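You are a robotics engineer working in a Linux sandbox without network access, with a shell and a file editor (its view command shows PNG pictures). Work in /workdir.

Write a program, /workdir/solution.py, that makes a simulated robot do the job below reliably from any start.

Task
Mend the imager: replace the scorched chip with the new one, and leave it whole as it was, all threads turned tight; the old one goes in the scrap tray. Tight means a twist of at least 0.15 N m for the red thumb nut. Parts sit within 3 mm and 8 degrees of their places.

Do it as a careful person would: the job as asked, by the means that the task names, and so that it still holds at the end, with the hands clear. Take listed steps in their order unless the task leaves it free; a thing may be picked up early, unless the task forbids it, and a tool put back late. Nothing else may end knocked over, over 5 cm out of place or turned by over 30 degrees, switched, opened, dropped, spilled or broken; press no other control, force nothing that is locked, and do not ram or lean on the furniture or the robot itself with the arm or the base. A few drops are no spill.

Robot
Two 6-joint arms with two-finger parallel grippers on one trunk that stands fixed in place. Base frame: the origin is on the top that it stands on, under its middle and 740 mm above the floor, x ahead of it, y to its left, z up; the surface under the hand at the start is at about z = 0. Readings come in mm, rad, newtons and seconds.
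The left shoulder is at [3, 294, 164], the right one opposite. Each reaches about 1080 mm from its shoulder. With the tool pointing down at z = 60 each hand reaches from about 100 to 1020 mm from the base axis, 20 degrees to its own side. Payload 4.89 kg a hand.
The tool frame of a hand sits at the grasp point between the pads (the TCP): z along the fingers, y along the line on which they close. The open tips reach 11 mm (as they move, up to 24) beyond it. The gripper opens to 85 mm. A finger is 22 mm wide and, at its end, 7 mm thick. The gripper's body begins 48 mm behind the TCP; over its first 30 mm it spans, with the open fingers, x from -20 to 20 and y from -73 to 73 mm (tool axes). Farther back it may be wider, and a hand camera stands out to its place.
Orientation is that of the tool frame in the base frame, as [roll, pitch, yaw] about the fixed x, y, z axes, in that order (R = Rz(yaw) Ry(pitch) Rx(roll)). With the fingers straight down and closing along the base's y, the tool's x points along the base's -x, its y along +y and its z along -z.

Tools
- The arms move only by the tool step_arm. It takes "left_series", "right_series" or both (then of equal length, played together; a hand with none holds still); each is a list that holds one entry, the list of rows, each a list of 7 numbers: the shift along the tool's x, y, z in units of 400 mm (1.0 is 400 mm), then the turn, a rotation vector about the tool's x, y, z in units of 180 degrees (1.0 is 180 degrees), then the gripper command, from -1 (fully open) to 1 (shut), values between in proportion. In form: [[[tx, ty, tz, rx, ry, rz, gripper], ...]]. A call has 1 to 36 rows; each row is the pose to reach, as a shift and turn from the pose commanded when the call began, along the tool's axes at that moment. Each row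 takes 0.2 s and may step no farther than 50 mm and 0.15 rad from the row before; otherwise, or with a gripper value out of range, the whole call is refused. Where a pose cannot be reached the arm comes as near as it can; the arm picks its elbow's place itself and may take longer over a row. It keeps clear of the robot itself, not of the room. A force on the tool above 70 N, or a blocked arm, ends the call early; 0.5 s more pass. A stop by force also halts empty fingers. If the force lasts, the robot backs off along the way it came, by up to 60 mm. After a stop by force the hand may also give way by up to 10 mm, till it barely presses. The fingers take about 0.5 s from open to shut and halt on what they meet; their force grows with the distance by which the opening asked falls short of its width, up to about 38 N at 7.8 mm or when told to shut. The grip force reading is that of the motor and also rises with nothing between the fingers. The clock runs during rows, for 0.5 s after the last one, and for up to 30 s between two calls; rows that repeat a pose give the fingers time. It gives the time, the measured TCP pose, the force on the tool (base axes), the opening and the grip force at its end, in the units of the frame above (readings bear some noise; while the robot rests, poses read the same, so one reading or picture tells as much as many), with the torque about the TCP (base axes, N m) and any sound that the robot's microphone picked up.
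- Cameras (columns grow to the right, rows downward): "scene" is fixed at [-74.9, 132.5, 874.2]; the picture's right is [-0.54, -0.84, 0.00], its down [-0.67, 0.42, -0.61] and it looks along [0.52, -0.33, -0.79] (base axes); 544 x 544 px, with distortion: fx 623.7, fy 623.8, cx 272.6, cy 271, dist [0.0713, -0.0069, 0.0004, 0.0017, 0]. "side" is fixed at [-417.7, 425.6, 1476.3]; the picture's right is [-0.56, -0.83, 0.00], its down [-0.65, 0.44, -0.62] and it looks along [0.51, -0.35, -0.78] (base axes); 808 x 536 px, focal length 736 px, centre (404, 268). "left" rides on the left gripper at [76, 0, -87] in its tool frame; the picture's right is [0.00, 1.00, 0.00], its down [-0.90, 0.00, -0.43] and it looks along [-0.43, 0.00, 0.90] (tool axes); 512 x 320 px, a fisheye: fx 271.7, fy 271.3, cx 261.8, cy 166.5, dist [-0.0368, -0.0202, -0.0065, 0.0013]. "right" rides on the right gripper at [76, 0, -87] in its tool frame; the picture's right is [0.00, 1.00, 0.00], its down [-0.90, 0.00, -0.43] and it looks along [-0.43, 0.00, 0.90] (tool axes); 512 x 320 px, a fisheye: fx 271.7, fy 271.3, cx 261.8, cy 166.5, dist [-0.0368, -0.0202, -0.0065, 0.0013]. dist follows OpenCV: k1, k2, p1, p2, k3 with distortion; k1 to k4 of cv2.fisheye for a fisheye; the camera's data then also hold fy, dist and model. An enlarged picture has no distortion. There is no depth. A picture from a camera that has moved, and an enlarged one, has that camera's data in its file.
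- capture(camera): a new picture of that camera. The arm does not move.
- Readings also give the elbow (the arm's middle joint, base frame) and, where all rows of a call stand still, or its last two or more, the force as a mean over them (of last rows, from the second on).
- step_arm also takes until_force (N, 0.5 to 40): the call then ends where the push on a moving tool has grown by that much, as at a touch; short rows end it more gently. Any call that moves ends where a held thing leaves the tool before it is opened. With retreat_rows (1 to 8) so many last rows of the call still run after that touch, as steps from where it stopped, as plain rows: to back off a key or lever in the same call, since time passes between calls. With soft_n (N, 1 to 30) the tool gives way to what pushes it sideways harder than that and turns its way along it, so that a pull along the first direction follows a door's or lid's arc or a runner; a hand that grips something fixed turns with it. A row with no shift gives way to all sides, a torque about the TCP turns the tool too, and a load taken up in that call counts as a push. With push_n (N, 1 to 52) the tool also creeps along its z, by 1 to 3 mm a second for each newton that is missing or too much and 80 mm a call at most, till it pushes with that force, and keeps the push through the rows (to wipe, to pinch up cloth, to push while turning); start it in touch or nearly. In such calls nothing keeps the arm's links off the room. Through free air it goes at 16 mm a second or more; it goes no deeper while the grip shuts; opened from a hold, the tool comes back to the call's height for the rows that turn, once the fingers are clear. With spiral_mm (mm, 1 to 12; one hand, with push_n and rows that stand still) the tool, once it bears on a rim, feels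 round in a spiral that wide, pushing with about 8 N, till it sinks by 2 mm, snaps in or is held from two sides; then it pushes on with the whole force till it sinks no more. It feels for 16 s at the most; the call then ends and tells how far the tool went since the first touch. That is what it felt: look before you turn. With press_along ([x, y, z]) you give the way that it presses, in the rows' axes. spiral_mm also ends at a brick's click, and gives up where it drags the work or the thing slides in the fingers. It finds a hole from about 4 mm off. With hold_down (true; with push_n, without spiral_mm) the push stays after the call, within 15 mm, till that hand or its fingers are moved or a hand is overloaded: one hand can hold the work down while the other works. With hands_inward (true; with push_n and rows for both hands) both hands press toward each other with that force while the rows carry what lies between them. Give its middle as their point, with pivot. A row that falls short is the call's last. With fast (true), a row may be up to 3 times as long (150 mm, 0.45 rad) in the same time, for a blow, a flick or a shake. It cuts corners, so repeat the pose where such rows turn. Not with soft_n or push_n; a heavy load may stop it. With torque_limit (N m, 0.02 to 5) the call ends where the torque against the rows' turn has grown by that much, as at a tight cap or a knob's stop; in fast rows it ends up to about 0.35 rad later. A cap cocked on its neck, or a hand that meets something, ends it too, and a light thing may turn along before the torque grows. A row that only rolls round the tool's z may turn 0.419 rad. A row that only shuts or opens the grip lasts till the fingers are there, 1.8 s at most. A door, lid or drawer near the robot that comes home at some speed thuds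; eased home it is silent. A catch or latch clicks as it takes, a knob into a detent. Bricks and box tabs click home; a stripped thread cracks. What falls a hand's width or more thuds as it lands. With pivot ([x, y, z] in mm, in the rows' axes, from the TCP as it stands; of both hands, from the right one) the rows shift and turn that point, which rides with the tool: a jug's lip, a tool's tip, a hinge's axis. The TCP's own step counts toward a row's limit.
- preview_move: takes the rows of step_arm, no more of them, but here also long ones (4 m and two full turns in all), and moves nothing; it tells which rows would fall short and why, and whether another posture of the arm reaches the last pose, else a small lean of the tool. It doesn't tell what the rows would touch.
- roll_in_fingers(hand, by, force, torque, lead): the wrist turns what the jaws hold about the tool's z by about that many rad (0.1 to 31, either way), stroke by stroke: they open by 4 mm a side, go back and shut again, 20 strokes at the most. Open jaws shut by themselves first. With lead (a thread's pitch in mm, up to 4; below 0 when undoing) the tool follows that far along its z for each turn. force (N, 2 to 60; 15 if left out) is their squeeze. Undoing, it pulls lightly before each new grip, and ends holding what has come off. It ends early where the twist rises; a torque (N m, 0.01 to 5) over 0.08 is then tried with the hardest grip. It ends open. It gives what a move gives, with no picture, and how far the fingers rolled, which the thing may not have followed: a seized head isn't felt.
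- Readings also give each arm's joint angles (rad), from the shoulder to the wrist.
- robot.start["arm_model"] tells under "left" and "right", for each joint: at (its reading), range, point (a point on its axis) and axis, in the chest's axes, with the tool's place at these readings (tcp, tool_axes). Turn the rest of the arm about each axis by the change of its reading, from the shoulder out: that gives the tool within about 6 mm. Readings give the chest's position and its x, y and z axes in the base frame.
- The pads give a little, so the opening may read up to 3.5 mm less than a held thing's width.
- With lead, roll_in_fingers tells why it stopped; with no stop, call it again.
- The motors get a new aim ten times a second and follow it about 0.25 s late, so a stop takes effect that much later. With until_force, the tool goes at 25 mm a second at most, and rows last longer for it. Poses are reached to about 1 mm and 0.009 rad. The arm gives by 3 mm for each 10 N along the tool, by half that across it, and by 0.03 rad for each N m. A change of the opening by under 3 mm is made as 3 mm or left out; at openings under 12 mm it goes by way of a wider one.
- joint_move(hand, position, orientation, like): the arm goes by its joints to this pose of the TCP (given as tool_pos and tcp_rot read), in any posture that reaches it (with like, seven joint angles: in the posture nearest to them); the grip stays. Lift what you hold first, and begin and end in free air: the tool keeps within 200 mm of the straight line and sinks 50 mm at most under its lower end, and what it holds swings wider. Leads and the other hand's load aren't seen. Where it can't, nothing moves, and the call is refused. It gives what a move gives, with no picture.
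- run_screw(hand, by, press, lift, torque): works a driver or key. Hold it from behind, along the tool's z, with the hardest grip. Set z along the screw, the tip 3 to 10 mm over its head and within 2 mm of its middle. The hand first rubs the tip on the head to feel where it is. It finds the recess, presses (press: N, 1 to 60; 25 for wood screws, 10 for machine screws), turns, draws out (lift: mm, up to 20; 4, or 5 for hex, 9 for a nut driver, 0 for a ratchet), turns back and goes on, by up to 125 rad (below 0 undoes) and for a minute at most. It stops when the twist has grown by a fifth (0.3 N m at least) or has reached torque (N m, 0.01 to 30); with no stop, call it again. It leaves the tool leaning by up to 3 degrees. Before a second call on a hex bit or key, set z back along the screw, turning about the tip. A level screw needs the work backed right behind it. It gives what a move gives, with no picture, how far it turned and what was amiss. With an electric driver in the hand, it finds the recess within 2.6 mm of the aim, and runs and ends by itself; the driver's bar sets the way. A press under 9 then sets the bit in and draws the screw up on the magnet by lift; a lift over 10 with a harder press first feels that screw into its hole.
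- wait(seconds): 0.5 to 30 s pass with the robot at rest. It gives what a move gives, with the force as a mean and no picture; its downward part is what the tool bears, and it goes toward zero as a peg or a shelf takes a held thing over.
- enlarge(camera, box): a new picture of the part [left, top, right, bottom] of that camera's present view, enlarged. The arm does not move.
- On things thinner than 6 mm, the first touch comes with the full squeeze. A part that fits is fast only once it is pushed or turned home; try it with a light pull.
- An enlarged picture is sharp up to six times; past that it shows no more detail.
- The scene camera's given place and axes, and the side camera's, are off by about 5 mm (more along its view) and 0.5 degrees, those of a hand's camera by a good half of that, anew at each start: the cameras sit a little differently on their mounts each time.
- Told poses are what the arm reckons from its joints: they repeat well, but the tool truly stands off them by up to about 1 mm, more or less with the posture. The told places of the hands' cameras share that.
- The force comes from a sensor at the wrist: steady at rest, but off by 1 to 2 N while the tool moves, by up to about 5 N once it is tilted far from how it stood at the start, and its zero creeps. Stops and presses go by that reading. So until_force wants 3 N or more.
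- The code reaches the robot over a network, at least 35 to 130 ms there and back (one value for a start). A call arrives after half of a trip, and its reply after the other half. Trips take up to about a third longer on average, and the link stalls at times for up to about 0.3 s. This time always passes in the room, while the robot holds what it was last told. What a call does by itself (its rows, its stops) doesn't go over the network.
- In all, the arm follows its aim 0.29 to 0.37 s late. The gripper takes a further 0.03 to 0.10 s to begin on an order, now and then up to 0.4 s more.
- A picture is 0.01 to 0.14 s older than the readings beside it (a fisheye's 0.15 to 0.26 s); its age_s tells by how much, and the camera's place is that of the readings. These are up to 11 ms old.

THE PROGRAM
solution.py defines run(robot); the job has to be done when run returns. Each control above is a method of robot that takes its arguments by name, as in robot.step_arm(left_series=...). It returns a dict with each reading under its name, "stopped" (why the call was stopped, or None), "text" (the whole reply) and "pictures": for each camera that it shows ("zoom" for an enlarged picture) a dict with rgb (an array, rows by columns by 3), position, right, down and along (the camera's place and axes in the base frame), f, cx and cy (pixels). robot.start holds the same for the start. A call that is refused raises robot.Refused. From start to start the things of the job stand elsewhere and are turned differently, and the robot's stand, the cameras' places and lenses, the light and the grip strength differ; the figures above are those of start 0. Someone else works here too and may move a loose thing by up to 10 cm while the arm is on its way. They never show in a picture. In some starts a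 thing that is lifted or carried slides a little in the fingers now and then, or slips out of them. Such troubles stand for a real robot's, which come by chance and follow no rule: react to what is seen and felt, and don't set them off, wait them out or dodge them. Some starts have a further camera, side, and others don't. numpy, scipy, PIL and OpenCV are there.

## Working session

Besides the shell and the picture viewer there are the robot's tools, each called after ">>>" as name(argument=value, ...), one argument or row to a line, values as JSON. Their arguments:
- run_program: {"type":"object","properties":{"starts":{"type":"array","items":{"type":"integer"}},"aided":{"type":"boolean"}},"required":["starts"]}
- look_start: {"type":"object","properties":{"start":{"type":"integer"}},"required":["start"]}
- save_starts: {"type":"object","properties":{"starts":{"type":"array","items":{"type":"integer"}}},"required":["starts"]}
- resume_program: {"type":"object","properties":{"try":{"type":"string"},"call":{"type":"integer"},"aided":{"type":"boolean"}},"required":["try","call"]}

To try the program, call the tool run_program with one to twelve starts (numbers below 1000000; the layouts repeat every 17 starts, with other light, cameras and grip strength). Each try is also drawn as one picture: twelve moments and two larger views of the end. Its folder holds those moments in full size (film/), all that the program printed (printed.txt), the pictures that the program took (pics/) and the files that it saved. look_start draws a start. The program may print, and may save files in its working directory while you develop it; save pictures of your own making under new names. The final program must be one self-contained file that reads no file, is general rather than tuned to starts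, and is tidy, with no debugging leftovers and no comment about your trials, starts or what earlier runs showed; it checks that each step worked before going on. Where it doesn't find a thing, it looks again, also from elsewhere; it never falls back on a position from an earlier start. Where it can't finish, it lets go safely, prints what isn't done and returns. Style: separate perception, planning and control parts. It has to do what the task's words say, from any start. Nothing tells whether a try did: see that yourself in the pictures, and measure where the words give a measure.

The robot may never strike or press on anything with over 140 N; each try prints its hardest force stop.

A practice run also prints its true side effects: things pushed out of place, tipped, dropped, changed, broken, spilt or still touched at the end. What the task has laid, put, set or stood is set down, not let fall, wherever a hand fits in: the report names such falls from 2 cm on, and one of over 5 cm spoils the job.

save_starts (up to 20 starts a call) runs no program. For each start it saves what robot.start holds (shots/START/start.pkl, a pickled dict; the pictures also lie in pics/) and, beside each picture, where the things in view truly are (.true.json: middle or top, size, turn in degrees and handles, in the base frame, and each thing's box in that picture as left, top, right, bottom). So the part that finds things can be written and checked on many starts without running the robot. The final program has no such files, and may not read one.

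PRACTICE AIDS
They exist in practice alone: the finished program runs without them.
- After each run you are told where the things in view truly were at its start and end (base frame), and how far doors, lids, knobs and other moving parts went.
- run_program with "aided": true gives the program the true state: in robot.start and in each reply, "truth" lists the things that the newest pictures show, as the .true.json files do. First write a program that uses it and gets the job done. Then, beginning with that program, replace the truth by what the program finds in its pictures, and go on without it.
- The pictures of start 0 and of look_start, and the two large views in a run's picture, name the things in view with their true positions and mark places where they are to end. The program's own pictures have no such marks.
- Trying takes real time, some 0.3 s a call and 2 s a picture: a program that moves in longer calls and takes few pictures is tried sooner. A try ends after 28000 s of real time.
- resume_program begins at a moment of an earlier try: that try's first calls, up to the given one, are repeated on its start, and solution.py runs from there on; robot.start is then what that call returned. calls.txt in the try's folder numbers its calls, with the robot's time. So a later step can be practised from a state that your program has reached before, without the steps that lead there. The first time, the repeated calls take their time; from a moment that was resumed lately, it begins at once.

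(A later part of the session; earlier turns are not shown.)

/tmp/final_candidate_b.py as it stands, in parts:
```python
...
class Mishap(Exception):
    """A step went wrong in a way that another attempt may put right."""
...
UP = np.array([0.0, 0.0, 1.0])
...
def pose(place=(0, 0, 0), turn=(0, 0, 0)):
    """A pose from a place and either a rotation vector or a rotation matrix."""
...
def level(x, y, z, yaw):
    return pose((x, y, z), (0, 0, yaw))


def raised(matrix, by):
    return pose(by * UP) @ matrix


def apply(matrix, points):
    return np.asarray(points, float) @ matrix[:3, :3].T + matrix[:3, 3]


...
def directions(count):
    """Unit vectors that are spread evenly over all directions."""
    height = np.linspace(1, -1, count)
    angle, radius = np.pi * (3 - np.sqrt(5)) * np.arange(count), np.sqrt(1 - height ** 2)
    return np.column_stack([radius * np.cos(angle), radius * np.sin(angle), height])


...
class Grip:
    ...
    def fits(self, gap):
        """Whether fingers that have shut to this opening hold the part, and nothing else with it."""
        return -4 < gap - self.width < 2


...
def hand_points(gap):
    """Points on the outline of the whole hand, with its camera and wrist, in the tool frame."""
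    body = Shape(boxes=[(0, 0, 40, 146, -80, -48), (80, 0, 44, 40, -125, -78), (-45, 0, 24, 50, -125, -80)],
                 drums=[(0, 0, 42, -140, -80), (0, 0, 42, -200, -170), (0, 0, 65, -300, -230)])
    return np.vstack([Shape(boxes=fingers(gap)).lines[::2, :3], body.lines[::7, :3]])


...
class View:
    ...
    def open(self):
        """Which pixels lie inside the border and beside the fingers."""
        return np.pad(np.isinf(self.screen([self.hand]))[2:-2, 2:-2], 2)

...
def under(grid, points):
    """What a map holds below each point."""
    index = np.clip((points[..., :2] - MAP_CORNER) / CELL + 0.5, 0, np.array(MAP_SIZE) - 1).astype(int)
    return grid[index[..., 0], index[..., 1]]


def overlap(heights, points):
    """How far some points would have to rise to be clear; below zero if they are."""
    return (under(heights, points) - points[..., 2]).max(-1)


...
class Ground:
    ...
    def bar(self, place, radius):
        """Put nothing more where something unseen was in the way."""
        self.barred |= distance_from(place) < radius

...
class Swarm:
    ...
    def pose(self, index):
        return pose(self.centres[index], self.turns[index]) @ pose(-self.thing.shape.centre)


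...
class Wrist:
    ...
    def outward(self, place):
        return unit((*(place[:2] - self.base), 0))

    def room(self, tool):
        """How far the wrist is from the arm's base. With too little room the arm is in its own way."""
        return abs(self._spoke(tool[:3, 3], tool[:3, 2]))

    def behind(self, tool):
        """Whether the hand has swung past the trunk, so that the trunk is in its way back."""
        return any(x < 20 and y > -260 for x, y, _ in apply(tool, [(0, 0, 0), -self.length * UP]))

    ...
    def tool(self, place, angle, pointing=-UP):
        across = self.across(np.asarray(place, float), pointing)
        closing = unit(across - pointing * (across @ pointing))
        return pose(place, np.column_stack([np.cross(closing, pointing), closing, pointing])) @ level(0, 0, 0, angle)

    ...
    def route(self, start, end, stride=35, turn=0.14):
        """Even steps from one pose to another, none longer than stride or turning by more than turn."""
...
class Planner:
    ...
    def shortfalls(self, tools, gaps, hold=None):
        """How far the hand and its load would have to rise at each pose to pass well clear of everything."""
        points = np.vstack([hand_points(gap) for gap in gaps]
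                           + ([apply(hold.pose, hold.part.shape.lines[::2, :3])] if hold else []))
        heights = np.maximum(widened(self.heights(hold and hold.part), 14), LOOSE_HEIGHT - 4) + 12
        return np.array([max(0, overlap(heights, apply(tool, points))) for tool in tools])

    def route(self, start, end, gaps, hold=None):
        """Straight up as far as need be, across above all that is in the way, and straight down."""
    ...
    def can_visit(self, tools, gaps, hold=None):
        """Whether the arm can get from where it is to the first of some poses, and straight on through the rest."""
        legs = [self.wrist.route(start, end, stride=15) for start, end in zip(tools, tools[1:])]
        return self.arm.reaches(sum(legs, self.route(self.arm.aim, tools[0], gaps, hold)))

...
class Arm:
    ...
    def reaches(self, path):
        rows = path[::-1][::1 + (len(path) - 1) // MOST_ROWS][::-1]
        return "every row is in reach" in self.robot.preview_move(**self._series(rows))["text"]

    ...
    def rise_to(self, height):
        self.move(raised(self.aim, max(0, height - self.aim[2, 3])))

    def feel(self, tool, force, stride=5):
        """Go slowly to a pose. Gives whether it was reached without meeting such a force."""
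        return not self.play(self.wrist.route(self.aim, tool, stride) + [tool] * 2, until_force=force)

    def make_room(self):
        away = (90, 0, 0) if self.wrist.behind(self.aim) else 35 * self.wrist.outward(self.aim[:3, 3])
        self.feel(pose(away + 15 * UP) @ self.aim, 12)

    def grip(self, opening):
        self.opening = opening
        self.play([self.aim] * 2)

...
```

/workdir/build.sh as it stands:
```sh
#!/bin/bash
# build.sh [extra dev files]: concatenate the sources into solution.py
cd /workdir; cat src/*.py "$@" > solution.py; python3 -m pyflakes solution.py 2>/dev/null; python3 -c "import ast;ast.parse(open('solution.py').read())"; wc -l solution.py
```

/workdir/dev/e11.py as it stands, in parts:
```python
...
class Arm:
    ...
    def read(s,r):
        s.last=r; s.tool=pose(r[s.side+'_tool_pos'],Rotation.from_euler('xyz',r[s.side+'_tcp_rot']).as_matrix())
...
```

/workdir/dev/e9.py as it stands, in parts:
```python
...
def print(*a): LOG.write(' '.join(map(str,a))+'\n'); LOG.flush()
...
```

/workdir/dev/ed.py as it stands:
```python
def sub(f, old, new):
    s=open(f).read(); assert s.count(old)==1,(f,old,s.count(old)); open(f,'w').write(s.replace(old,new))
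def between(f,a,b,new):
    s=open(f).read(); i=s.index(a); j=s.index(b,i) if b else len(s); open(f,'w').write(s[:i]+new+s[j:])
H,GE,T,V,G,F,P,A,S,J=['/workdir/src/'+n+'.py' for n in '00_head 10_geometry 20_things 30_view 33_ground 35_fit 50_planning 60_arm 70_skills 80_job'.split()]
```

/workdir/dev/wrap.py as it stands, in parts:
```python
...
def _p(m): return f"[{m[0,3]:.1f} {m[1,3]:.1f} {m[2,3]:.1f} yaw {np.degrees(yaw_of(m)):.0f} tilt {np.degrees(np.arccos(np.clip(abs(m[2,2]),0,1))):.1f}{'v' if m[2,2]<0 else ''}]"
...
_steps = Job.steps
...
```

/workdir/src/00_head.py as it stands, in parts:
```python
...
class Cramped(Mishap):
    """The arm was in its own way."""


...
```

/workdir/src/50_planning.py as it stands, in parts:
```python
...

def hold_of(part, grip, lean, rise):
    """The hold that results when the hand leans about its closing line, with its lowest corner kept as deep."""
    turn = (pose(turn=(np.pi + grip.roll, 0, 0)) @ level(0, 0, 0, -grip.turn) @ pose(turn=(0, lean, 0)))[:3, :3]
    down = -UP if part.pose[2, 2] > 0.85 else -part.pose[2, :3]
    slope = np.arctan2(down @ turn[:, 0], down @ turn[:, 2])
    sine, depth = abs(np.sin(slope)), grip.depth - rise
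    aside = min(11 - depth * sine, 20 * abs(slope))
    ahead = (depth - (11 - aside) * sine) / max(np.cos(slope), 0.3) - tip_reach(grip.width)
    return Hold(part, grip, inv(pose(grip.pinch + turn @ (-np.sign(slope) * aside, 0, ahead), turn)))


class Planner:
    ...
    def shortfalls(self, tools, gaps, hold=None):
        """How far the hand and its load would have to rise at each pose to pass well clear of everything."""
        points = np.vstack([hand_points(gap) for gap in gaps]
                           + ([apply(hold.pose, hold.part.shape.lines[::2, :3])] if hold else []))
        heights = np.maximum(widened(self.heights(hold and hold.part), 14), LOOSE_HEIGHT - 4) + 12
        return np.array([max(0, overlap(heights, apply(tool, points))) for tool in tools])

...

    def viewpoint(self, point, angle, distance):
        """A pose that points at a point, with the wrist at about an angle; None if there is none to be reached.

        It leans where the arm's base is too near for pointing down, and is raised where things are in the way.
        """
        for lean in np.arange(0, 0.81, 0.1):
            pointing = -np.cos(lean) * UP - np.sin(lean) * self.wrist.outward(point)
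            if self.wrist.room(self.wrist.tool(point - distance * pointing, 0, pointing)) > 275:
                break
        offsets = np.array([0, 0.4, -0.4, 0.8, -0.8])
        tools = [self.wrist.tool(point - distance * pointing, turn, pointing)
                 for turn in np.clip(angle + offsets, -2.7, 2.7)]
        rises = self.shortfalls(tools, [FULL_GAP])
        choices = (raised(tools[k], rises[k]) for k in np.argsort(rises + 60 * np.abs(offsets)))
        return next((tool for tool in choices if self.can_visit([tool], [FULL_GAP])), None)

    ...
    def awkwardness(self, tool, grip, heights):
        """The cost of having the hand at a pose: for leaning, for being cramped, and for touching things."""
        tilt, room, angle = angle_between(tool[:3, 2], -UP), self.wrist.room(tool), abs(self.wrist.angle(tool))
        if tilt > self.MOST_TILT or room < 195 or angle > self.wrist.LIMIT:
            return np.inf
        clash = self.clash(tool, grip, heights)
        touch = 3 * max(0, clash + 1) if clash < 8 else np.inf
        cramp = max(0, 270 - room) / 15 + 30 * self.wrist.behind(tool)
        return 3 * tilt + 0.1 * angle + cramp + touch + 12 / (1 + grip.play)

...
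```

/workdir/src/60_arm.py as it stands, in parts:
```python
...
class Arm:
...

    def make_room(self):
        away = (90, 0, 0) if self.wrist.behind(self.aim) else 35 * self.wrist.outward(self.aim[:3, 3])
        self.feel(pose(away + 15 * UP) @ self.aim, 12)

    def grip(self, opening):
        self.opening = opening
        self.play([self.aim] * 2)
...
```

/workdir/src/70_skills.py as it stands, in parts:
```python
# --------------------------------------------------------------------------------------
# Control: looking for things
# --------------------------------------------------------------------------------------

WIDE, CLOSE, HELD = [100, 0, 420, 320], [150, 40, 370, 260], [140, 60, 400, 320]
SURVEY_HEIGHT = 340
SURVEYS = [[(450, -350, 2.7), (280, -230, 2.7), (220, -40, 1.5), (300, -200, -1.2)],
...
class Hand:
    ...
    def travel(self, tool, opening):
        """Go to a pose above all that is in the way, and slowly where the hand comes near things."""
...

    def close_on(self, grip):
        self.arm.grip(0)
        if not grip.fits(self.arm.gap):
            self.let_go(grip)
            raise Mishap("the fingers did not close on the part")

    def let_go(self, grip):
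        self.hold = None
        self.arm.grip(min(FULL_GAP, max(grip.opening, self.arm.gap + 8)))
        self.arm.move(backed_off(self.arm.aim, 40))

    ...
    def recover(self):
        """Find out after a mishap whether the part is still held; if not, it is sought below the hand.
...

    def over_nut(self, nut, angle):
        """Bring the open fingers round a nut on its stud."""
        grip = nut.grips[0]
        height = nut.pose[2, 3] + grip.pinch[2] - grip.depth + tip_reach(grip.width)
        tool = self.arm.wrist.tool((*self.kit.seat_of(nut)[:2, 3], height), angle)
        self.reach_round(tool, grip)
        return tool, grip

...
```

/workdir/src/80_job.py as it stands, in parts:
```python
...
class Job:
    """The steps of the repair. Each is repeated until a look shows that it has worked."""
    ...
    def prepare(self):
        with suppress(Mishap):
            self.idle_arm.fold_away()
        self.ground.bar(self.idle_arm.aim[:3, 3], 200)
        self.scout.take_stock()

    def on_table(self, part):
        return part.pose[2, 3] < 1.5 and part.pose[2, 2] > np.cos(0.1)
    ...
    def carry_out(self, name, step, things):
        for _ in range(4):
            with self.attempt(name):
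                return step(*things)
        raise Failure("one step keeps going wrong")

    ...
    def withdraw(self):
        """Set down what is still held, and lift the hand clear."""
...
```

View /workdir/pics/a.png

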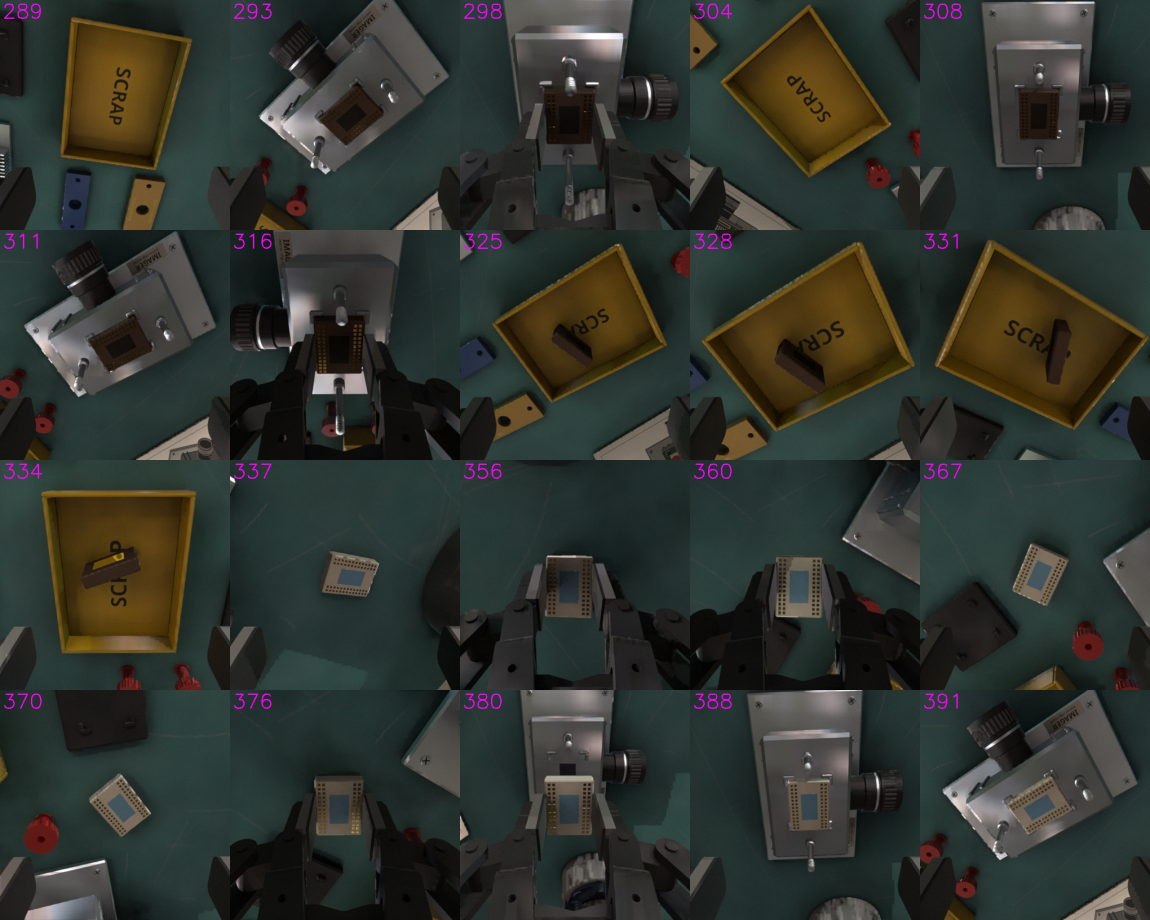

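```bash
cd /workdir && cp -r src /tmp/src_047 && cat > dev/tmp2.py <<'E'
exec(open('/workdir/dev/ed.py').read())
sub(H, '"""The arm was in its own way."""', '"""The robot was in its own way."""')
sub(A, '''    def make_room(self):
        away = (90, 0, 0) if self.wrist.behind(self.aim) else 35 * self.wrist.outward(self.aim[:3, 3])
        self.feel(pose(away + 15 * UP) @ self.aim, 12)

''', '')
sub(P, '''def hold_of(part, grip, lean, rise):''', '''def loaded_hand(gaps, hold):
    """Points on the outline of the hand at some openings, and of what it holds, in the tool frame."""
    load = [apply(hold.pose, hold.part.shape.lines[::2, :3])] if hold else []
    return np.vstack([hand_points(gap) for gap in gaps] + load)


def hold_of(part, grip, lean, rise):''')
sub(P, '''        points = np.vstack([hand_points(gap) for gap in gaps]
                           + ([apply(hold.pose, hold.part.shape.lines[::2, :3])] if hold else []))
''', '''        points = loaded_hand(gaps, hold)
''')
sub(P, '''    def viewpoint(self, point, angle, distance):''', '''    def escape(self, gaps, hold):
        """For a cramped arm: the nearest sidestep that frees it, and a pose in the open that it can go on to."""
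        start, points, heights = self.arm.aim, loaded_hand(gaps, hold), self.heights(hold and hold.part)
        allowed = max(-3, overlap(heights, apply(start, points)) + 0.1)
        free = self.wrist.tool(ROOMY_PLACE, 0)
        free = raised(free, self.shortfalls([free], gaps, hold)[0])
        for shift in [0 * UP, *(distance * way for distance in (30, 60, 110) for way in directions(36)[:22])]:
            aside = pose(shift) @ start
            leg = self.wrist.route(start, aside, stride=10)
            if all(overlap(heights, apply(tool, points)) < allowed for tool in leg):
                if self.arm.reaches(leg + self.route(aside, free, gaps, hold)):
                    return aside, free
        raise Mishap("there is no way out")

    def viewpoint(self, point, angle, distance):''')
sub(P, '''        cramp = max(0, 270 - room) / 15 + 30 * self.wrist.behind(tool)
''', '''        barred = under(self.ground.barred, apply(tool, -self.wrist.length * UP))
        cramp = max(0, 270 - room) / 15 + 30 * self.wrist.behind(tool) + 10 * barred
''')
sub(P, '''# --------------------------------------------------------------------------------------


class Wrist:''', '''# --------------------------------------------------------------------------------------

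ROOMY_PLACE = (330, -300, 120)  # the right arm is well clear of the rest of the robot with its hand here


class Wrist:''')
sub(S, '''    def over_nut(self, nut, angle):''', '''    def make_room(self):
        aside, free = self.planner.escape([self.hold.grip.width if self.hold else self.arm.opening], self.hold)
        if self.arm.feel(aside, 12):
            self.travel(free, self.arm.opening)

    def over_nut(self, nut, angle):''')
sub(J, '''            with suppress(Mishap):
                if isinstance(mishap, Cramped):
                    self.arm.make_room()
                self.hand.recover()
''', '''            with suppress(Mishap):
                self.hand.recover()
            if isinstance(mishap, Cramped):
                with suppress(Mishap):
                    self.hand.make_room()
''')
E
python3 dev/tmp2.py; grep -n -B6 -A12 "could not reach" runs/042_start6/log.txt | cut -c1-260 | head -60; grep -n -B4 -A6 "could not reach" runs/040_start6/log.txt | cut -c1-260 | head -40; cat dev/drops.py
```

```text
467-3179.0 examine -> driver board w472 [311.6 -6.0 13.0 yaw 143 tilt 0.0v] m 0.72 err [-0.4  0.  -0.5] T yaw -38.0 tilt 180 
468-3179.0 look_past -> w472 wall 166 
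469-3179.0 choose_grasp -> (0, 0, 7) play 16 clash -1.2 turn 0.0 tool [302.1 1.3 20.9 yaw -37 tilt 59.7v] q7 -1.1 
470-3192.8  find_in_hand -> w473 m 0.64 d [-0.9 -0.   0.9] [ 0.001  0.027 -0.002] err [-0.2 -0.1 -1.2] T yaw -37.0 tilt 180 
471-3196.1 choose_target -> [79.8 206.1 54.4 yaw -45 tilt 76.2] False tool [88.3 197.7 63.6 yaw -45 tilt 45.7v] 
472-3201.4  # 1577 STOP  [95.6, 194.9, 108.2] gap 56.0 F [9.8, -7.7, -3.3] 
473:3201.4  put !! the arm could not reach a pose
474-3202.4 # 1578 STOP  [95.5, 195.0, 108.2] gap 56.0 F [9.8, -7.5, -3.3] 
475-3202.4  preview no right hand would fall short: row 1, 2, 3 (row 1: the arm would meet the other arm; short by 18.0 mm and 0.0 rad; another posture of the arm reaches the last pose)
476-3202.4  preview no right hand would fall short: row 1, 2, 3, 4 (row 1: the arm would meet the other arm; short by 8.0 mm and 0.0 rad; another posture of the arm reaches the last pose)
477-3202.4  preview no right hand would fall short: row 1, 2, 3, 4, 5, 6 (row 1: the arm would meet the other arm; short by 8.0 mm and 0.0 rad; another posture of the arm reaches the last pose)
478-3202.4  preview no right hand would fall short: row 2, 3, 4, 5, 6, 7, 8, 9, 10, 11, 12, 13, 14, 15 (row 2: the arm would meet the other arm; short by 6.0 mm and 0.105 rad; no clear posture reaches the last pose from here; it does with the tool turned by [0
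479-3202.4 choose_target -> [338.9 -410.8 54.4 yaw -75 tilt 76.2] False tool [342.0 -422.4 63.6 yaw -75 tilt 45.7v] 
480-3208.5  # 1584 STOP stopped in row 26 (right hand): the held thing left the tool; the comm [400.9, -198.6, 109.9] gap 0.0 F [0.1, -2.7, -0.5] 
481-3208.5  put !! the part slipped out of the fingers
482-3218.6  search -> driver board w[474, 475] [388.1 -170.0 17.8 yaw 116 tilt 16.5] 0.80 
483-3218.6 examine -> driver board w475 [388.1 -170.0 17.8 yaw 116 tilt 16.5] m 0.80 err [-0.2  0.3  0.1] T yaw 116.0 tilt 16 
484-3226.8  search -> driver board w[476, 477] [388.2 -170.1 17.2 yaw -64 tilt 16.2] 0.85 
485-3226.8 examine -> driver board w477 [388.2 -170.1 17.2 yaw 116 tilt 16.2] m 0.85 err [-0.1  0.2 -0.6] T yaw 116.0 tilt 16 
87- 988.6  find_in_hand -> w62 m 0.52 d [-0.6 -0.   0.2] [ 0.001 -0.004  0.006] err [-0.1 -0.3 -0.4] T yaw 87.0 tilt 180 
88- 996.9 choose_target -> [361.1 -491.2 54.4 yaw -75 tilt 76.2] False tool [358.1 -480.5 63.9 yaw 106 tilt 43.9v] 
89-1002.0  find_in_hand -> w63 m 0.60 d [-0.3  0.1  0.6] [0.002 0.004 0.004] err [-0.1 -0.6 -0. ] T yaw -76.0 tilt 76 
90-1007.0  # 253 STOP  [357.9, -480.0, 67.5] gap 56.0 F [0.3, 2.6, -1.2] 
91:1007.0  put !! the arm could not reach a pose
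92-1010.9 choose_target -> [361.1 -491.2 54.4 yaw -75 tilt 76.2] False tool [357.8 -479.9 64.0 yaw 106 tilt 44.1v] 
93-1013.0  find_in_hand -> w64 m 0.59 d [-0.1  0.   0. ] [0.001 0.001 0.003] err [ 0.3 -0.8 -0.5] T yaw -76.0 tilt 76 
94-1017.8  # 260 STOP  [357.9, -479.9, 69.9] gap 56.0 F [0.1, 3.1, -1.6] 
95:1017.8  put !! the arm could not reach a pose
96-1021.7  preview no right hand would fall short: row 5 (row 5: the arm would meet the robot's body; short by 5.0 mm and 0.0 rad; another posture of the arm reaches the last pose)
97-1021.7 choose_target -> [339.0 -491.2 54.4 yaw -105 tilt 76.2] False tool [341.8 -479.7 63.9 yaw 76 tilt 44.2v] 
98-1024.2  find_in_hand -> w65 m 0.59 d [0.3 0.1 0.2] [0.003 0.002 0.001] err [-0.3 -1.2  0.4] T yaw -106.0 tilt 76 
99-1040.7  search -> driver board w[66, 67] [347.0 -460.8 0.7 yaw 74 tilt 0.2] 0.93 
100-1040.7 examine -> driver board w67 [347.0 -460.8 0.0 yaw 74 tilt 0.0] m 0.93 err [ 0.   0.2 -0.5] T yaw -106.0 tilt 0 
101-1043.9 examine -> driver board w68 [347.3 -460.8 0.0 yaw 74 tilt 0.0] m 0.94 err [ 0.3  0.2 -0.5] T yaw -106.0 tilt 0 
def _run(robot):
    job = Job(robot); a, kit, pl, hand = job.arm, job.kit, job.planner, job.hand
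    d = _pk.load(open(f'/workdir/runs/{_FROM[0]}/state{_FROM[1]:02d}.pkl', 'rb'))
    for t, p in zip(kit.all, d['poses']): t.pose = p
    job.ground.__dict__.update(d['ground']); job.scout.mount = d['mount']; a.opening = min(a.gap, 85)
    rng = np.random.default_rng(_SEED); out = open('drops.txt', 'w')
    for n, (name, kind) in enumerate(_DROPS):
        part = kit.nuts[1] if name == 'nut' else getattr(kit, name)
        for _ in range(4):
            with suppress(Failure), job.attempt('setup'):
                if not hand.hold:
                    job.scout.locate(part); job.take(part, pl.targets_on_table(part), [])
                if hand.hold:
                    if kind == 'tray':
                        e = rng.uniform(-1, 1, 2); e /= np.abs(e).max(); xy = apply(kit.tray.pose, (*(e * (63, 48) + rng.normal(size=2) * 12), 0))
                    elif kind == 'edge':
                        e = rng.uniform(-1, 1, 2); e /= np.abs(e).max(); xy = apply(kit.housing.pose, (*(e * (62, 42) + rng.normal(size=2) * 8), 0))
                    elif kind == 'top': xy = apply(kit.housing.pose, (*(rng.normal(size=2) * (18, 12)), 0))
                    elif kind == 'free': xy = part.pose[:3, 3]
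                    else: xy = getattr(kit, kind).centre + rng.normal(size=3) * 18
                    tools = [a.wrist.tool((*xy[:2], 0), np.clip(a.wrist.angle(a.aim) + k, -2.6, 2.6)) for k in rng.normal(size=8) * 0.7]
                    tools = [raised(t, max(pl.shortfalls([t], [hand.hold.grip.width], hand.hold)[0], rng.uniform(70, 135))) for t in tools]
                    tool = next(t for t in tools if pl.can_visit([t], [hand.hold.grip.width], hand.hold))
                    if kind == 'free': tool = tool @ pose(turn=(0, rng.choice([-1, 1]) * rng.uniform(0.4, 0.9), 0)); tool = raised(tool, 50)
                    hand.travel(tool, 0); a.grip(hand.hold.grip.opening); hand.recover(); break
        _log(f'== DROP {n} {name} {kind} call {_S["calls"]}'); t0, w0 = _S['clock'], len(_V); _S['step'] = 20 + n; _save(job); lifted = []
        def arrived(p): return bool(lifted) and job.on_table(p)
        def targets(p):
            if hand.hold: lifted.append(1)
            return pl.targets_on_table(p)
        try: job.bring(part, targets, arrived); res = 'ok'
        except Failure as e: res = f'FAIL {e}'
        T = [min(c, key=lambda t: norm(t['centre'] - v['tool'][:3, 3])) for v in _V[w0:] if (c := [t for t in v['truth'] if t['name'] == _NAMES.get(part.name, part.name) and 'centre' in t])]
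        out.write(f"{n} {name} {kind} w{w0} {res} {_S['clock'] - t0:.0f}s landed {T and (T[0]['centre'], T[0]['tilt'])} ended {T and (T[-1]['centre'], T[-1]['tilt'])}\n"); out.flush()
        if res != 'ok':
            if hand.hold: job.withdraw()
            for k in range(n + 1, len(_DROPS)):
                if _DROPS[k][0] == name: _DROPS[k] = (_SPARE.pop() if _SPARE else 'nut', _DROPS[k][1])
    job.withdraw()
```

```bash
cd /workdir && cat > dev/tmp2.py <<'E'
exec(open('/workdir/dev/ed.py').read())
sub(S, '''    def make_room(self):
''', '''    def make_room(self):
        """Leave a place where the arm is cramped."""
        self.ground.bar(self.arm.aim[:3, 3], 20)
''')
E
python3 dev/tmp2.py; ./build.sh dev/wrap.py
```

```text
1987 solution.py
```

>>> run_program(
  starts=[1018],
  aided=true,
)

```text
start 1018: the program ran to its end; ended at 1221 s after 671 calls; force stops 1, the hardest at 70 N; side effects: none; picture: runs/050_start1018/film.png
truly, at the start (base frame, mm): new chip middle [224.0, -259.0, 11.0], turned 21.0 degrees; chip driver board middle [342.0, -100.0, 76.0], turned -90.0 degrees; backing plate middle [342.0, -100.0, 76.0], turned -90.0 degrees; finned chip cooler middle [342.0, -100.0, 90.0], turned -90.0 degrees; red thumb nut middle [342.0, -63.0, 101.0], turned -90.0 degrees; red thumb nut middle [342.0, -137.0, 101.0], turned -90.0 degrees; scrap tray top [374.0, -315.0, 4.0], turned -90.0 degrees; imager leaflet middle [617.0, -101.0, 133.0], turned -109.0 degrees; scrap tray middle [374.0, -315.0, 13.0], turned -90.0 degrees
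truly, at the end (base frame, mm): new chip middle [342.0, -100.0, 57.0], turned 90.0 degrees; chip driver board middle [342.0, -100.0, 77.0], turned -90.0 degrees; backing plate middle [342.0, -100.0, 76.0], turned -91.0 degrees; finned chip cooler middle [342.0, -100.0, 90.0], turned -91.0 degrees; red thumb nut middle [342.0, -63.0, 101.0], turned 69.0 degrees; red thumb nut middle [342.0, -137.0, 101.0], turned 40.0 degrees; scorched chip middle [374.0, -316.0, 9.0], turned 180.0 degrees; scrap tray top [374.0, -315.0, 4.0], turned -90.0 degrees; imager leaflet middle [617.0, -101.0, 133.0], turned -109.0 degrees; chip carrier middle [263.0, -260.0, 6.0], turned -85.0 degrees; scrap tray middle [374.0, -315.0, 13.0], turned -90.0 degrees
driver board: the fingers did not close on the part; trying again
The imager is mended.
```

```bash
cd /workdir && grep -n "STOP\|!!\|^.\{7\}==" runs/050_start1018/log.txt | cut -c1-220; tail -22 runs/050_start1018/log.txt | cut -c1-240
```

```text
1:   0.0 == 0 look over the table call 0
14:  83.3 == 1 take off the thumb nut call 42
23: 216.2 == 2 take off the thumb nut call 107
31: 344.4 == 3 take off the cooler call 171
38: 379.5 == 4 take off the backing plate call 193
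45: 411.8 == 5 take off the driver board call 215
52: 451.3 == 6 take off the contact frame call 237
59: 495.9 == 7 put the scorched chip in the scrap tray call 262
66: 533.6  # 282 STOP stopped in row 14 (right hand): the force on the tool changed by as mu [372.4, -316.1, 31.9] gap 32.1 F [0.2, 0.7, 0.2] 
69: 545.2 == 8 fit the new chip call 293
83: 610.3   # 329 STOP stopped in row 18 (right hand): the force on the tool changed by as mu [341.4, -100.7, 79.9] gap 32.1 F [0.5, 0.3, 1.0] 
84: 627.7   # 330 STOP  [341.1, -100.7, 79.1] gap 32.4 F [1.6, -10.2, 3.9] 
87: 637.5 == 9 fit the contact frame call 338
94: 674.4   # 355 STOP stopped in row 8 (right hand): the force on the tool changed by as muc [341.5, -100.3, 109.6] gap 35.9 F [0.8, 1.0, 0.8] 
95: 681.1   # 356 STOP stopped in row 3 (right hand): it sank and bears again, or is held fro [340.6, -101.3, 87.1] gap 35.9 F [1.1, 1.0, 0.7] 
98: 690.3 == 10 fit the driver board call 364
102: 713.5   # 374 STOP stopped in row 1 (right hand): the force on the tool passed its limit  [505.7, -427.0, 23.9] gap 0.0 F [-0.6, 0.8, 3.4] 
103: 716.7   close_on !! the fingers did not close on the part
104: 716.7  pick !! the fingers did not close on the part
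115: 764.5 == 11 fit the backing plate call 404
125: 798.2 == 12 fit the cooler call 427
134: 836.5 == 13 screw on the thumb nut call 452
146: 959.2 == 14 screw on the thumb nut call 524
158:1091.1 == 15 turn the thumb nuts tight call 597
159:1111.9  # 606 STOP stopped in row 11 (right hand): the torque grew by the amount asked; t [341.1, -137.0, 130.4] gap 21.3 F [-0.1, 0.8, -0.6] 
160:1139.0  # 617 STOP stopped in row 5 (right hand): the torque grew by the amount asked; th [341.3, -63.5, 131.3] gap 21.3 F [-0.7, -0.1, -0.7] 
 878.6 gauge -> thumb nut [341.1 -137.3 89.3 yaw -150 tilt 0.1] err [-0.9 -0.3 -0.7] T yaw -29.0 tilt 0 
 948.5 examine -> thumb nut w93 [341.1 -137.4 85.5 yaw -150 tilt 0.6] m 0.92 err [-0.9 -0.6 -0.5] T yaw 175.0 tilt 0 
 959.2 gauge -> thumb nut [341.2 -137.3 86.1 yaw -150 tilt 0.2] err [-0.8 -0.4  0.1] T yaw 175.0 tilt 0 
 959.2 == 14 screw on the thumb nut call 524
 962.1 examine -> thumb nut w97 [238.4 -36.4 0.0 yaw -120 tilt 0.0] m 0.89 err [-0.6 -0.4  0. ] T yaw 9.0 tilt 0 
 962.1 look_past -> w97 wall 195 
 962.1 choose_grasp -> (0, 0, 27) play 16 clash -21.0 turn 0.0 tool [238.4 -36.4 45.6 yaw -120 tilt 0.0v] q7 -0.2 
 972.5  find_in_hand -> w98 m 0.78 d [-1.2  0.1 -0.2] [ 0.003  0.012 -0.   ] err [-0.3  0.2 -0.1] T yaw 9.0 tilt 0 
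 975.7 choose_target -> [341.2 -63.5 90.0 yaw -150 tilt 0.0] True tool [340.1 -64.4 135.4 yaw -150 tilt 0.7v] 
 979.9  find_in_hand -> w99 m 0.75 d [ 0.  -0.2  0.4] [-0.     0.009  0.   ] err [ 0.  -0.2 -0.3] T yaw -21.0 tilt 1 
 983.7  fit -> [0.1 0.6 0.6] 0.003 F [0.33, 0.36, -1.04] 
 988.4 examine -> thumb nut w100 [340.7 -63.7 90.5 yaw -150 tilt 0.4] m 0.84 err [-1.2 -0.6  0.5] T yaw -22.0 tilt 0 
1002.2 gauge -> thumb nut [341.3 -63.5 89.7 yaw -150 tilt 0.2] err [-0.7 -0.5 -0.3] T yaw -22.0 tilt 0 
1080.3 examine -> thumb nut w104 [341.3 -62.9 86.3 yaw -150 tilt 0.5] m 0.90 err [-0.7 -0.   0.3] T yaw 124.0 tilt 0 
1091.1 gauge -> thumb nut [341.2 -63.5 86.0 yaw -150 tilt 0.4] err [-0.8 -0.4  0. ] T yaw 124.0 tilt 0 
1091.1 == 15 turn the thumb nuts tight call 597
1111.9  # 606 STOP stopped in row 11 (right hand): the torque grew by the amount asked; t [341.1, -137.0, 130.4] gap 21.3 F [-0.1, 0.8, -0.6] 
1139.0  # 617 STOP stopped in row 5 (right hand): the torque grew by the amount asked; th [341.3, -63.5, 131.3] gap 21.3 F [-0.7, -0.1, -0.7] 
-0.02 0.21 0.44 0.34 0.08 0.11 0.13 0.13 0.15 0.27 0.27 0.31 1197.1 gauge -> cooler [340.8 -100.8 79.3 yaw -91 tilt 0.4] err [-1.2 -0.9 -0.7] T yaw -91.0 tilt 0 
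1208.1 gauge -> thumb nut [341.1 -137.4 85.3 yaw -90 tilt 0.3] err [-0.9 -0.4  0.3] T yaw 40.0 tilt 0 
1219.4 gauge -> thumb nut [341.2 -63.6 85.3 yaw -90 tilt 0.3] err [-0.7 -0.5  0.3] T yaw 69.0 tilt 0 
1220.9 END 60.917900441
```

```bash
cd /workdir && sed -n 98,114p runs/050_start1018/log.txt | cut -c1-220; grep -n "passed its limit" runs/*/log.txt | cut -c1-200; grep -c "did not close" runs/0[2-5]*/printed.txt | grep -v ":0" | wc -l;  grep -h "did not close" runs/0[2-5]*/printed.txt | sort | uniq -c
```

```text
 690.3 == 10 fit the driver board call 364
 696.4 examine -> driver board w66 [505.6 -426.3 0.0 yaw -90 tilt 0.0] m 0.89 err [-0.4  0.7 -0.5] T yaw -90.0 tilt 0 
 701.3 look_past -> w67 wall 145 
 701.3 choose_grasp -> (0, 0, 7) play 16 clash -2.2 turn 0.0 tool [505.6 -426.3 22.5 yaw -90 tilt 0.0v] q7 -1.9 
 713.5   # 374 STOP stopped in row 1 (right hand): the force on the tool passed its limit  [505.7, -427.0, 23.9] gap 0.0 F [-0.6, 0.8, 3.4] 
 716.7   close_on !! the fingers did not close on the part
 716.7  pick !! the fingers did not close on the part
 722.9  search -> driver board w[68, 69] [582.3 -392.0 0.1 yaw 83 tilt 0.1] 0.84 
 722.9 examine -> driver board w69 [582.4 -392.0 0.0 yaw 83 tilt 0.0] m 0.83 err [-0.6  0.  -0.5] T yaw -97.0 tilt 0 
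 728.0 examine -> driver board w70 [582.0 -392.2 0.0 yaw 83 tilt 0.0] m 0.86 err [-1.  -0.2 -0.5] T yaw -97.0 tilt 0 
 731.3 look_past -> w71 wall 91 
 731.3 choose_grasp -> (0, 0, 7) play 16 clash -2.2 turn 0.0 tool [582.0 -392.2 22.5 yaw -97 tilt 0.0v] q7 -1.7 
 743.4  find_in_hand -> w72 m 0.88 d [-0.3 -0.2 -0.1] [-0.002  0.005  0.001] err [-0.9  0.4 -0. ] T yaw -97.0 tilt 0 
 746.9 choose_target -> [341.2 -100.5 70.0 yaw -90 tilt 0.0] True tool [341.0 -100.9 92.4 yaw -90 tilt 0.3v] 
 754.3  find_in_hand -> w73 m 0.93 d [0.1 0.1 0.2] [-0.     0.001  0.001] err [-0.8 -0.1 -0.4] T yaw -90.0 tilt 0 
 759.6  fit -> [-0.4 -0.3  1. ] 0.005 F [0.9, 0.51, -0.37] 
 764.5 examine -> driver board w74 [340.9 -101.0 69.9 yaw -90 tilt 0.5] m 0.91 err [-1.2  0.  -0.6] T yaw -90.0 tilt 0 
runs/013_start0/log.txt:37: 359.1   # 175 STOP stopped in row 21 (right hand): the force on the tool passed its limit [383.3, -80.5, 107.9] gap 38.8 F [4.9, -1.4, 3.6] 
runs/013_start0/log.txt:38: 359.1   pick !! the arm was stopped on its way: stopped in row 21 (right hand): the force on the tool passed its limit at 94 N (the readings are from after the stop); the c
runs/025_start6/log.txt:81: 514.8   # 294 STOP stopped in row 1 (right hand): the force on the tool passed its limit  [371.6, -276.2, 38.2] gap 53.6 F [0.0, -1.6, 3.6] 
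runs/031_start6/log.txt:6: 693.5   # 7 STOP stopped in row 1 (right hand): the force on the tool passed its limit  [373.9, -280.1, 28.8] gap 36.0 F [0.2, 0.7, 1.3] 
runs/035_start7/log.txt:60: 726.9  # 130 STOP stopped in row 8 (right hand): the force on the tool passed its limit  [417.0, -253.2, 105.4] gap 46.1 F [0.0, -0.2, -0.5] 
runs/035_start7/log.txt:61: 726.9  put !! the arm was stopped on its way: stopped in row 8 (right hand): the force on the tool passed its limit at 78 N (the readings are from after the stop); the comm
runs/035_start7/log.txt:146:1129.9 # 369 STOP stopped in row 8 (right hand): the force on the tool passed its limit  [326.5, -183.3, 52.3] gap 0.0 F [-0.9, 1.1, -0.1] 
runs/042_start6/log.txt:124:1215.7   # 422 STOP stopped in row 10 (right hand): the force on the tool passed its limit [85.2, -72.5, 37.2] gap 35.6 F [-0.5, 0.0, -1.8] 
runs/050_start1018/log.txt:102: 713.5   # 374 STOP stopped in row 1 (right hand): the force on the tool passed its limit  [505.7, -427.0, 23.9] gap 0.0 F [-0.6, 0.8, 3.4] 
30
      1     raise Mishap("the fingers did not close on the part")
      1 <run_path>.Mishap: the fingers did not close on the part
     13 backing plate: the fingers did not close on the part; trying again
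      4 contact frame: the fingers did not close on the part; trying again
      3 cooler: the fingers did not close on the part; trying again
      2 driver board: the fingers did not close on the part; trying again
      3 new chip: the fingers did not close on the part; trying again
      2 setup: the fingers did not close on the part; trying again
      5 thumb nut: the fingers did not close on the part; trying again
      1 x: the fingers did not close on the part; trying again
```

```bash
cd /workdir && cat > dev/tmp2.py <<'E'
exec(open('/workdir/dev/ed.py').read())
sub(S, '''    def close_on(self, grip):
        self.arm.grip(0)
        if not grip.fits(self.arm.gap):
            self.let_go(grip)
            raise Mishap("the fingers did not close on the part")
''', '''    def close_on(self, grip):
        """The fingers shut fully only once they meet the part: empty, their tips would reach down to the table."""
        self.arm.grip(max(0, grip.width - 9))
        if not grip.fits(self.arm.gap):
            self.let_go(grip)
            raise Mishap("the fingers did not close on the part")
        self.arm.opening = 0
''')
E
python3 dev/tmp2.py; cat > dev/t_cramp.py <<'E'


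def _run(robot):
    job = Job(robot); a, kit, pl, hand = job.arm, job.kit, job.planner, job.hand
    d = _pk.load(open('/workdir/runs/050_start1018/state13.pkl', 'rb'))
    for t, p in zip(kit.all, d['poses']): t.pose = p
    job.ground.__dict__.update(d['ground']); job.scout.mount = d['mount']; a.opening = min(a.gap, 85)
    kit.nuts[0].pose = level(193, 7, 0, 0)
    def free(tag):
        at, c0, t0 = _p(a.aim), _S['calls'], _tm.process_time()
        try: hand.make_room(); res = 'ok'
        except Mishap as e: res = str(e)
        print(tag, at, '->', res, _p(a.aim), 'calls', _S['calls'] - c0, f'cpu {_tm.process_time() - t0:.1f}')
    with suppress(Cramped): a.rise_to(340)
    free('stuck')
    rng = np.random.default_rng(1); n = 0; kinds = {}
    for _ in range(4000):
        lean, az = rng.uniform(0, 1.1), rng.uniform(-np.pi, np.pi)
        pointing = np.array([np.sin(lean) * np.cos(az), np.sin(lean) * np.sin(az), -np.cos(lean)])
        tool = a.wrist.tool((rng.uniform(-20, 380), rng.uniform(-480, 200), 40), rng.uniform(-2.7, 2.7), pointing)
        if a.wrist.room(tool) < 195: continue
        w = apply(tool, -a.wrist.length * UP)
        kind = 'own' if a.wrist.room(tool) < 250 else 'other' if under(job.ground.barred, w) and w[1] > 0 else 'trunk' if tool[0, 3] < 110 else None
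        if not kind or kinds.get(kind, 0) >= 5: continue
        rise = pl.shortfalls([tool], [a.opening])[0]
        if rise > 60: continue
        tool = raised(tool, rise)
        way = {'own': -a.wrist.outward(w) * 110, 'other': 250 * UP, 'trunk': 250 * UP}[kind]
        end = pose(way) @ tool
        if pl.shortfalls([end], [a.opening])[0] > 0 and kind != 'own': continue
        if not pl.can_visit([tool], [a.opening]) or pl.can_visit([tool, end], [a.opening]): continue
        try:
            hand.travel(tool, a.opening); a.feel(end, 12, stride=15); print('not cramped', kind); hand.make_room(); continue
        except Cramped: pass
        kinds[kind] = kinds.get(kind, 0) + 1
        free(kind)
        if sum(kinds.values()) >= 15: break
    for step in _steps(job)[13:]: job.carry_out(*step)
    job.withdraw()
E
./build.sh dev/wrap.py dev/t_cramp.py
```

```text
2028 solution.py
```

>>> resume_program(
  try="047_start1018",
  call=485,
  aided=true,
)

```text
start 1018: the program ran to its end; ended at 1518 s after 546 calls; force stops 0; side effects: none; picture: runs/051_start1018/film.png
truly, at the start (base frame, mm): new chip middle [224.0, -259.0, 11.0], turned 21.0 degrees; chip driver board middle [342.0, -100.0, 76.0], turned -90.0 degrees; backing plate middle [342.0, -100.0, 76.0], turned -90.0 degrees; finned chip cooler middle [342.0, -100.0, 90.0], turned -90.0 degrees; red thumb nut middle [342.0, -63.0, 101.0], turned -90.0 degrees; red thumb nut middle [342.0, -137.0, 101.0], turned -90.0 degrees; scrap tray top [374.0, -315.0, 4.0], turned -90.0 degrees; imager leaflet middle [617.0, -101.0, 133.0], turned -109.0 degrees; scrap tray middle [374.0, -315.0, 13.0], turned -90.0 degrees
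truly, at the end (base frame, mm): chip driver board middle [343.0, -100.0, 77.0], turned -90.0 degrees; backing plate middle [342.0, -100.0, 76.0], turned -91.0 degrees; finned chip cooler middle [342.0, -100.0, 90.0], turned -90.0 degrees; red thumb nut middle [342.0, -63.0, 101.0], turned 63.0 degrees; red thumb nut middle [342.0, -137.0, 101.0], turned -48.0 degrees; scorched chip middle [374.0, -315.0, 9.0], turned 180.0 degrees; scrap tray top [374.0, -315.0, 4.0], turned -90.0 degrees; imager leaflet middle [617.0, -101.0, 133.0], turned -109.0 degrees; chip carrier middle [263.0, -260.0, 6.0], turned -85.0 degrees; scrap tray middle [374.0, -315.0, 13.0], turned -90.0 degrees
stuck [241.8 34.7 125.2 yaw -150 tilt 63.0v] -> the arm could not reach a pose [239.4 30.3 129.4 yaw -150 tilt 63.0v] calls 8 cpu 0.2
other [230.0 48.0 190.9 yaw -169 tilt 32.5v] -> ok [329.8 -299.9 120.2 yaw 177 tilt 0.1v] calls 11 cpu 0.2
other [234.7 67.7 217.9 yaw 96 tilt 17.7v] -> ok [330.4 -300.1 120.8 yaw 177 tilt 0.1v] calls 8 cpu 0.2
other [177.7 179.9 149.1 yaw -65 tilt 31.8v] -> ok [330.0 -299.7 119.3 yaw 177 tilt 0.0v] calls 15 cpu 0.4
other [304.8 186.2 103.4 yaw -41 tilt 22.5v] -> ok [331.3 -299.9 120.2 yaw 177 tilt 0.0v] calls 19 cpu 0.5
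other [271.0 110.1 210.4 yaw 9 tilt 13.3v] -> ok [329.8 -299.9 120.5 yaw 177 tilt 0.2v] calls 3 cpu 0.1
own [296.9 -310.5 71.9 yaw 56 tilt 29.8v] -> ok [329.9 -300.1 119.7 yaw 177 tilt 0.1v] calls 3 cpu 0.1
own [67.6 -161.9 66.3 yaw -49 tilt 9.4v] -> ok [329.8 -300.1 120.2 yaw 177 tilt 0.2v] calls 3 cpu 0.0
own [221.9 -270.2 64.5 yaw 166 tilt 2.2v] -> ok [330.1 -300.0 120.0 yaw 177 tilt 0.1v] calls 3 cpu 0.0
own [272.6 -446.7 65.6 yaw 15 tilt 5.6v] -> ok [330.2 -300.3 120.2 yaw 177 tilt 0.1v] calls 3 cpu 0.1
own [56.7 -112.4 67.6 yaw -42 tilt 22.7v] -> ok [330.0 -299.5 120.7 yaw 177 tilt 0.3v] calls 3 cpu 0.1
trunk [102.0 -289.2 83.6 yaw 86 tilt 45.3v] -> ok [329.9 -300.6 119.5 yaw 177 tilt 0.0v] calls 3 cpu 0.1
trunk [27.0 -223.0 128.7 yaw -174 tilt 39.7v] -> ok [330.2 -300.9 119.8 yaw 177 tilt 0.1v] calls 3 cpu 0.1
trunk [75.0 -223.5 129.5 yaw -96 tilt 45.8v] -> ok [329.6 -300.1 120.8 yaw 177 tilt 0.1v] calls 3 cpu 0.0
```

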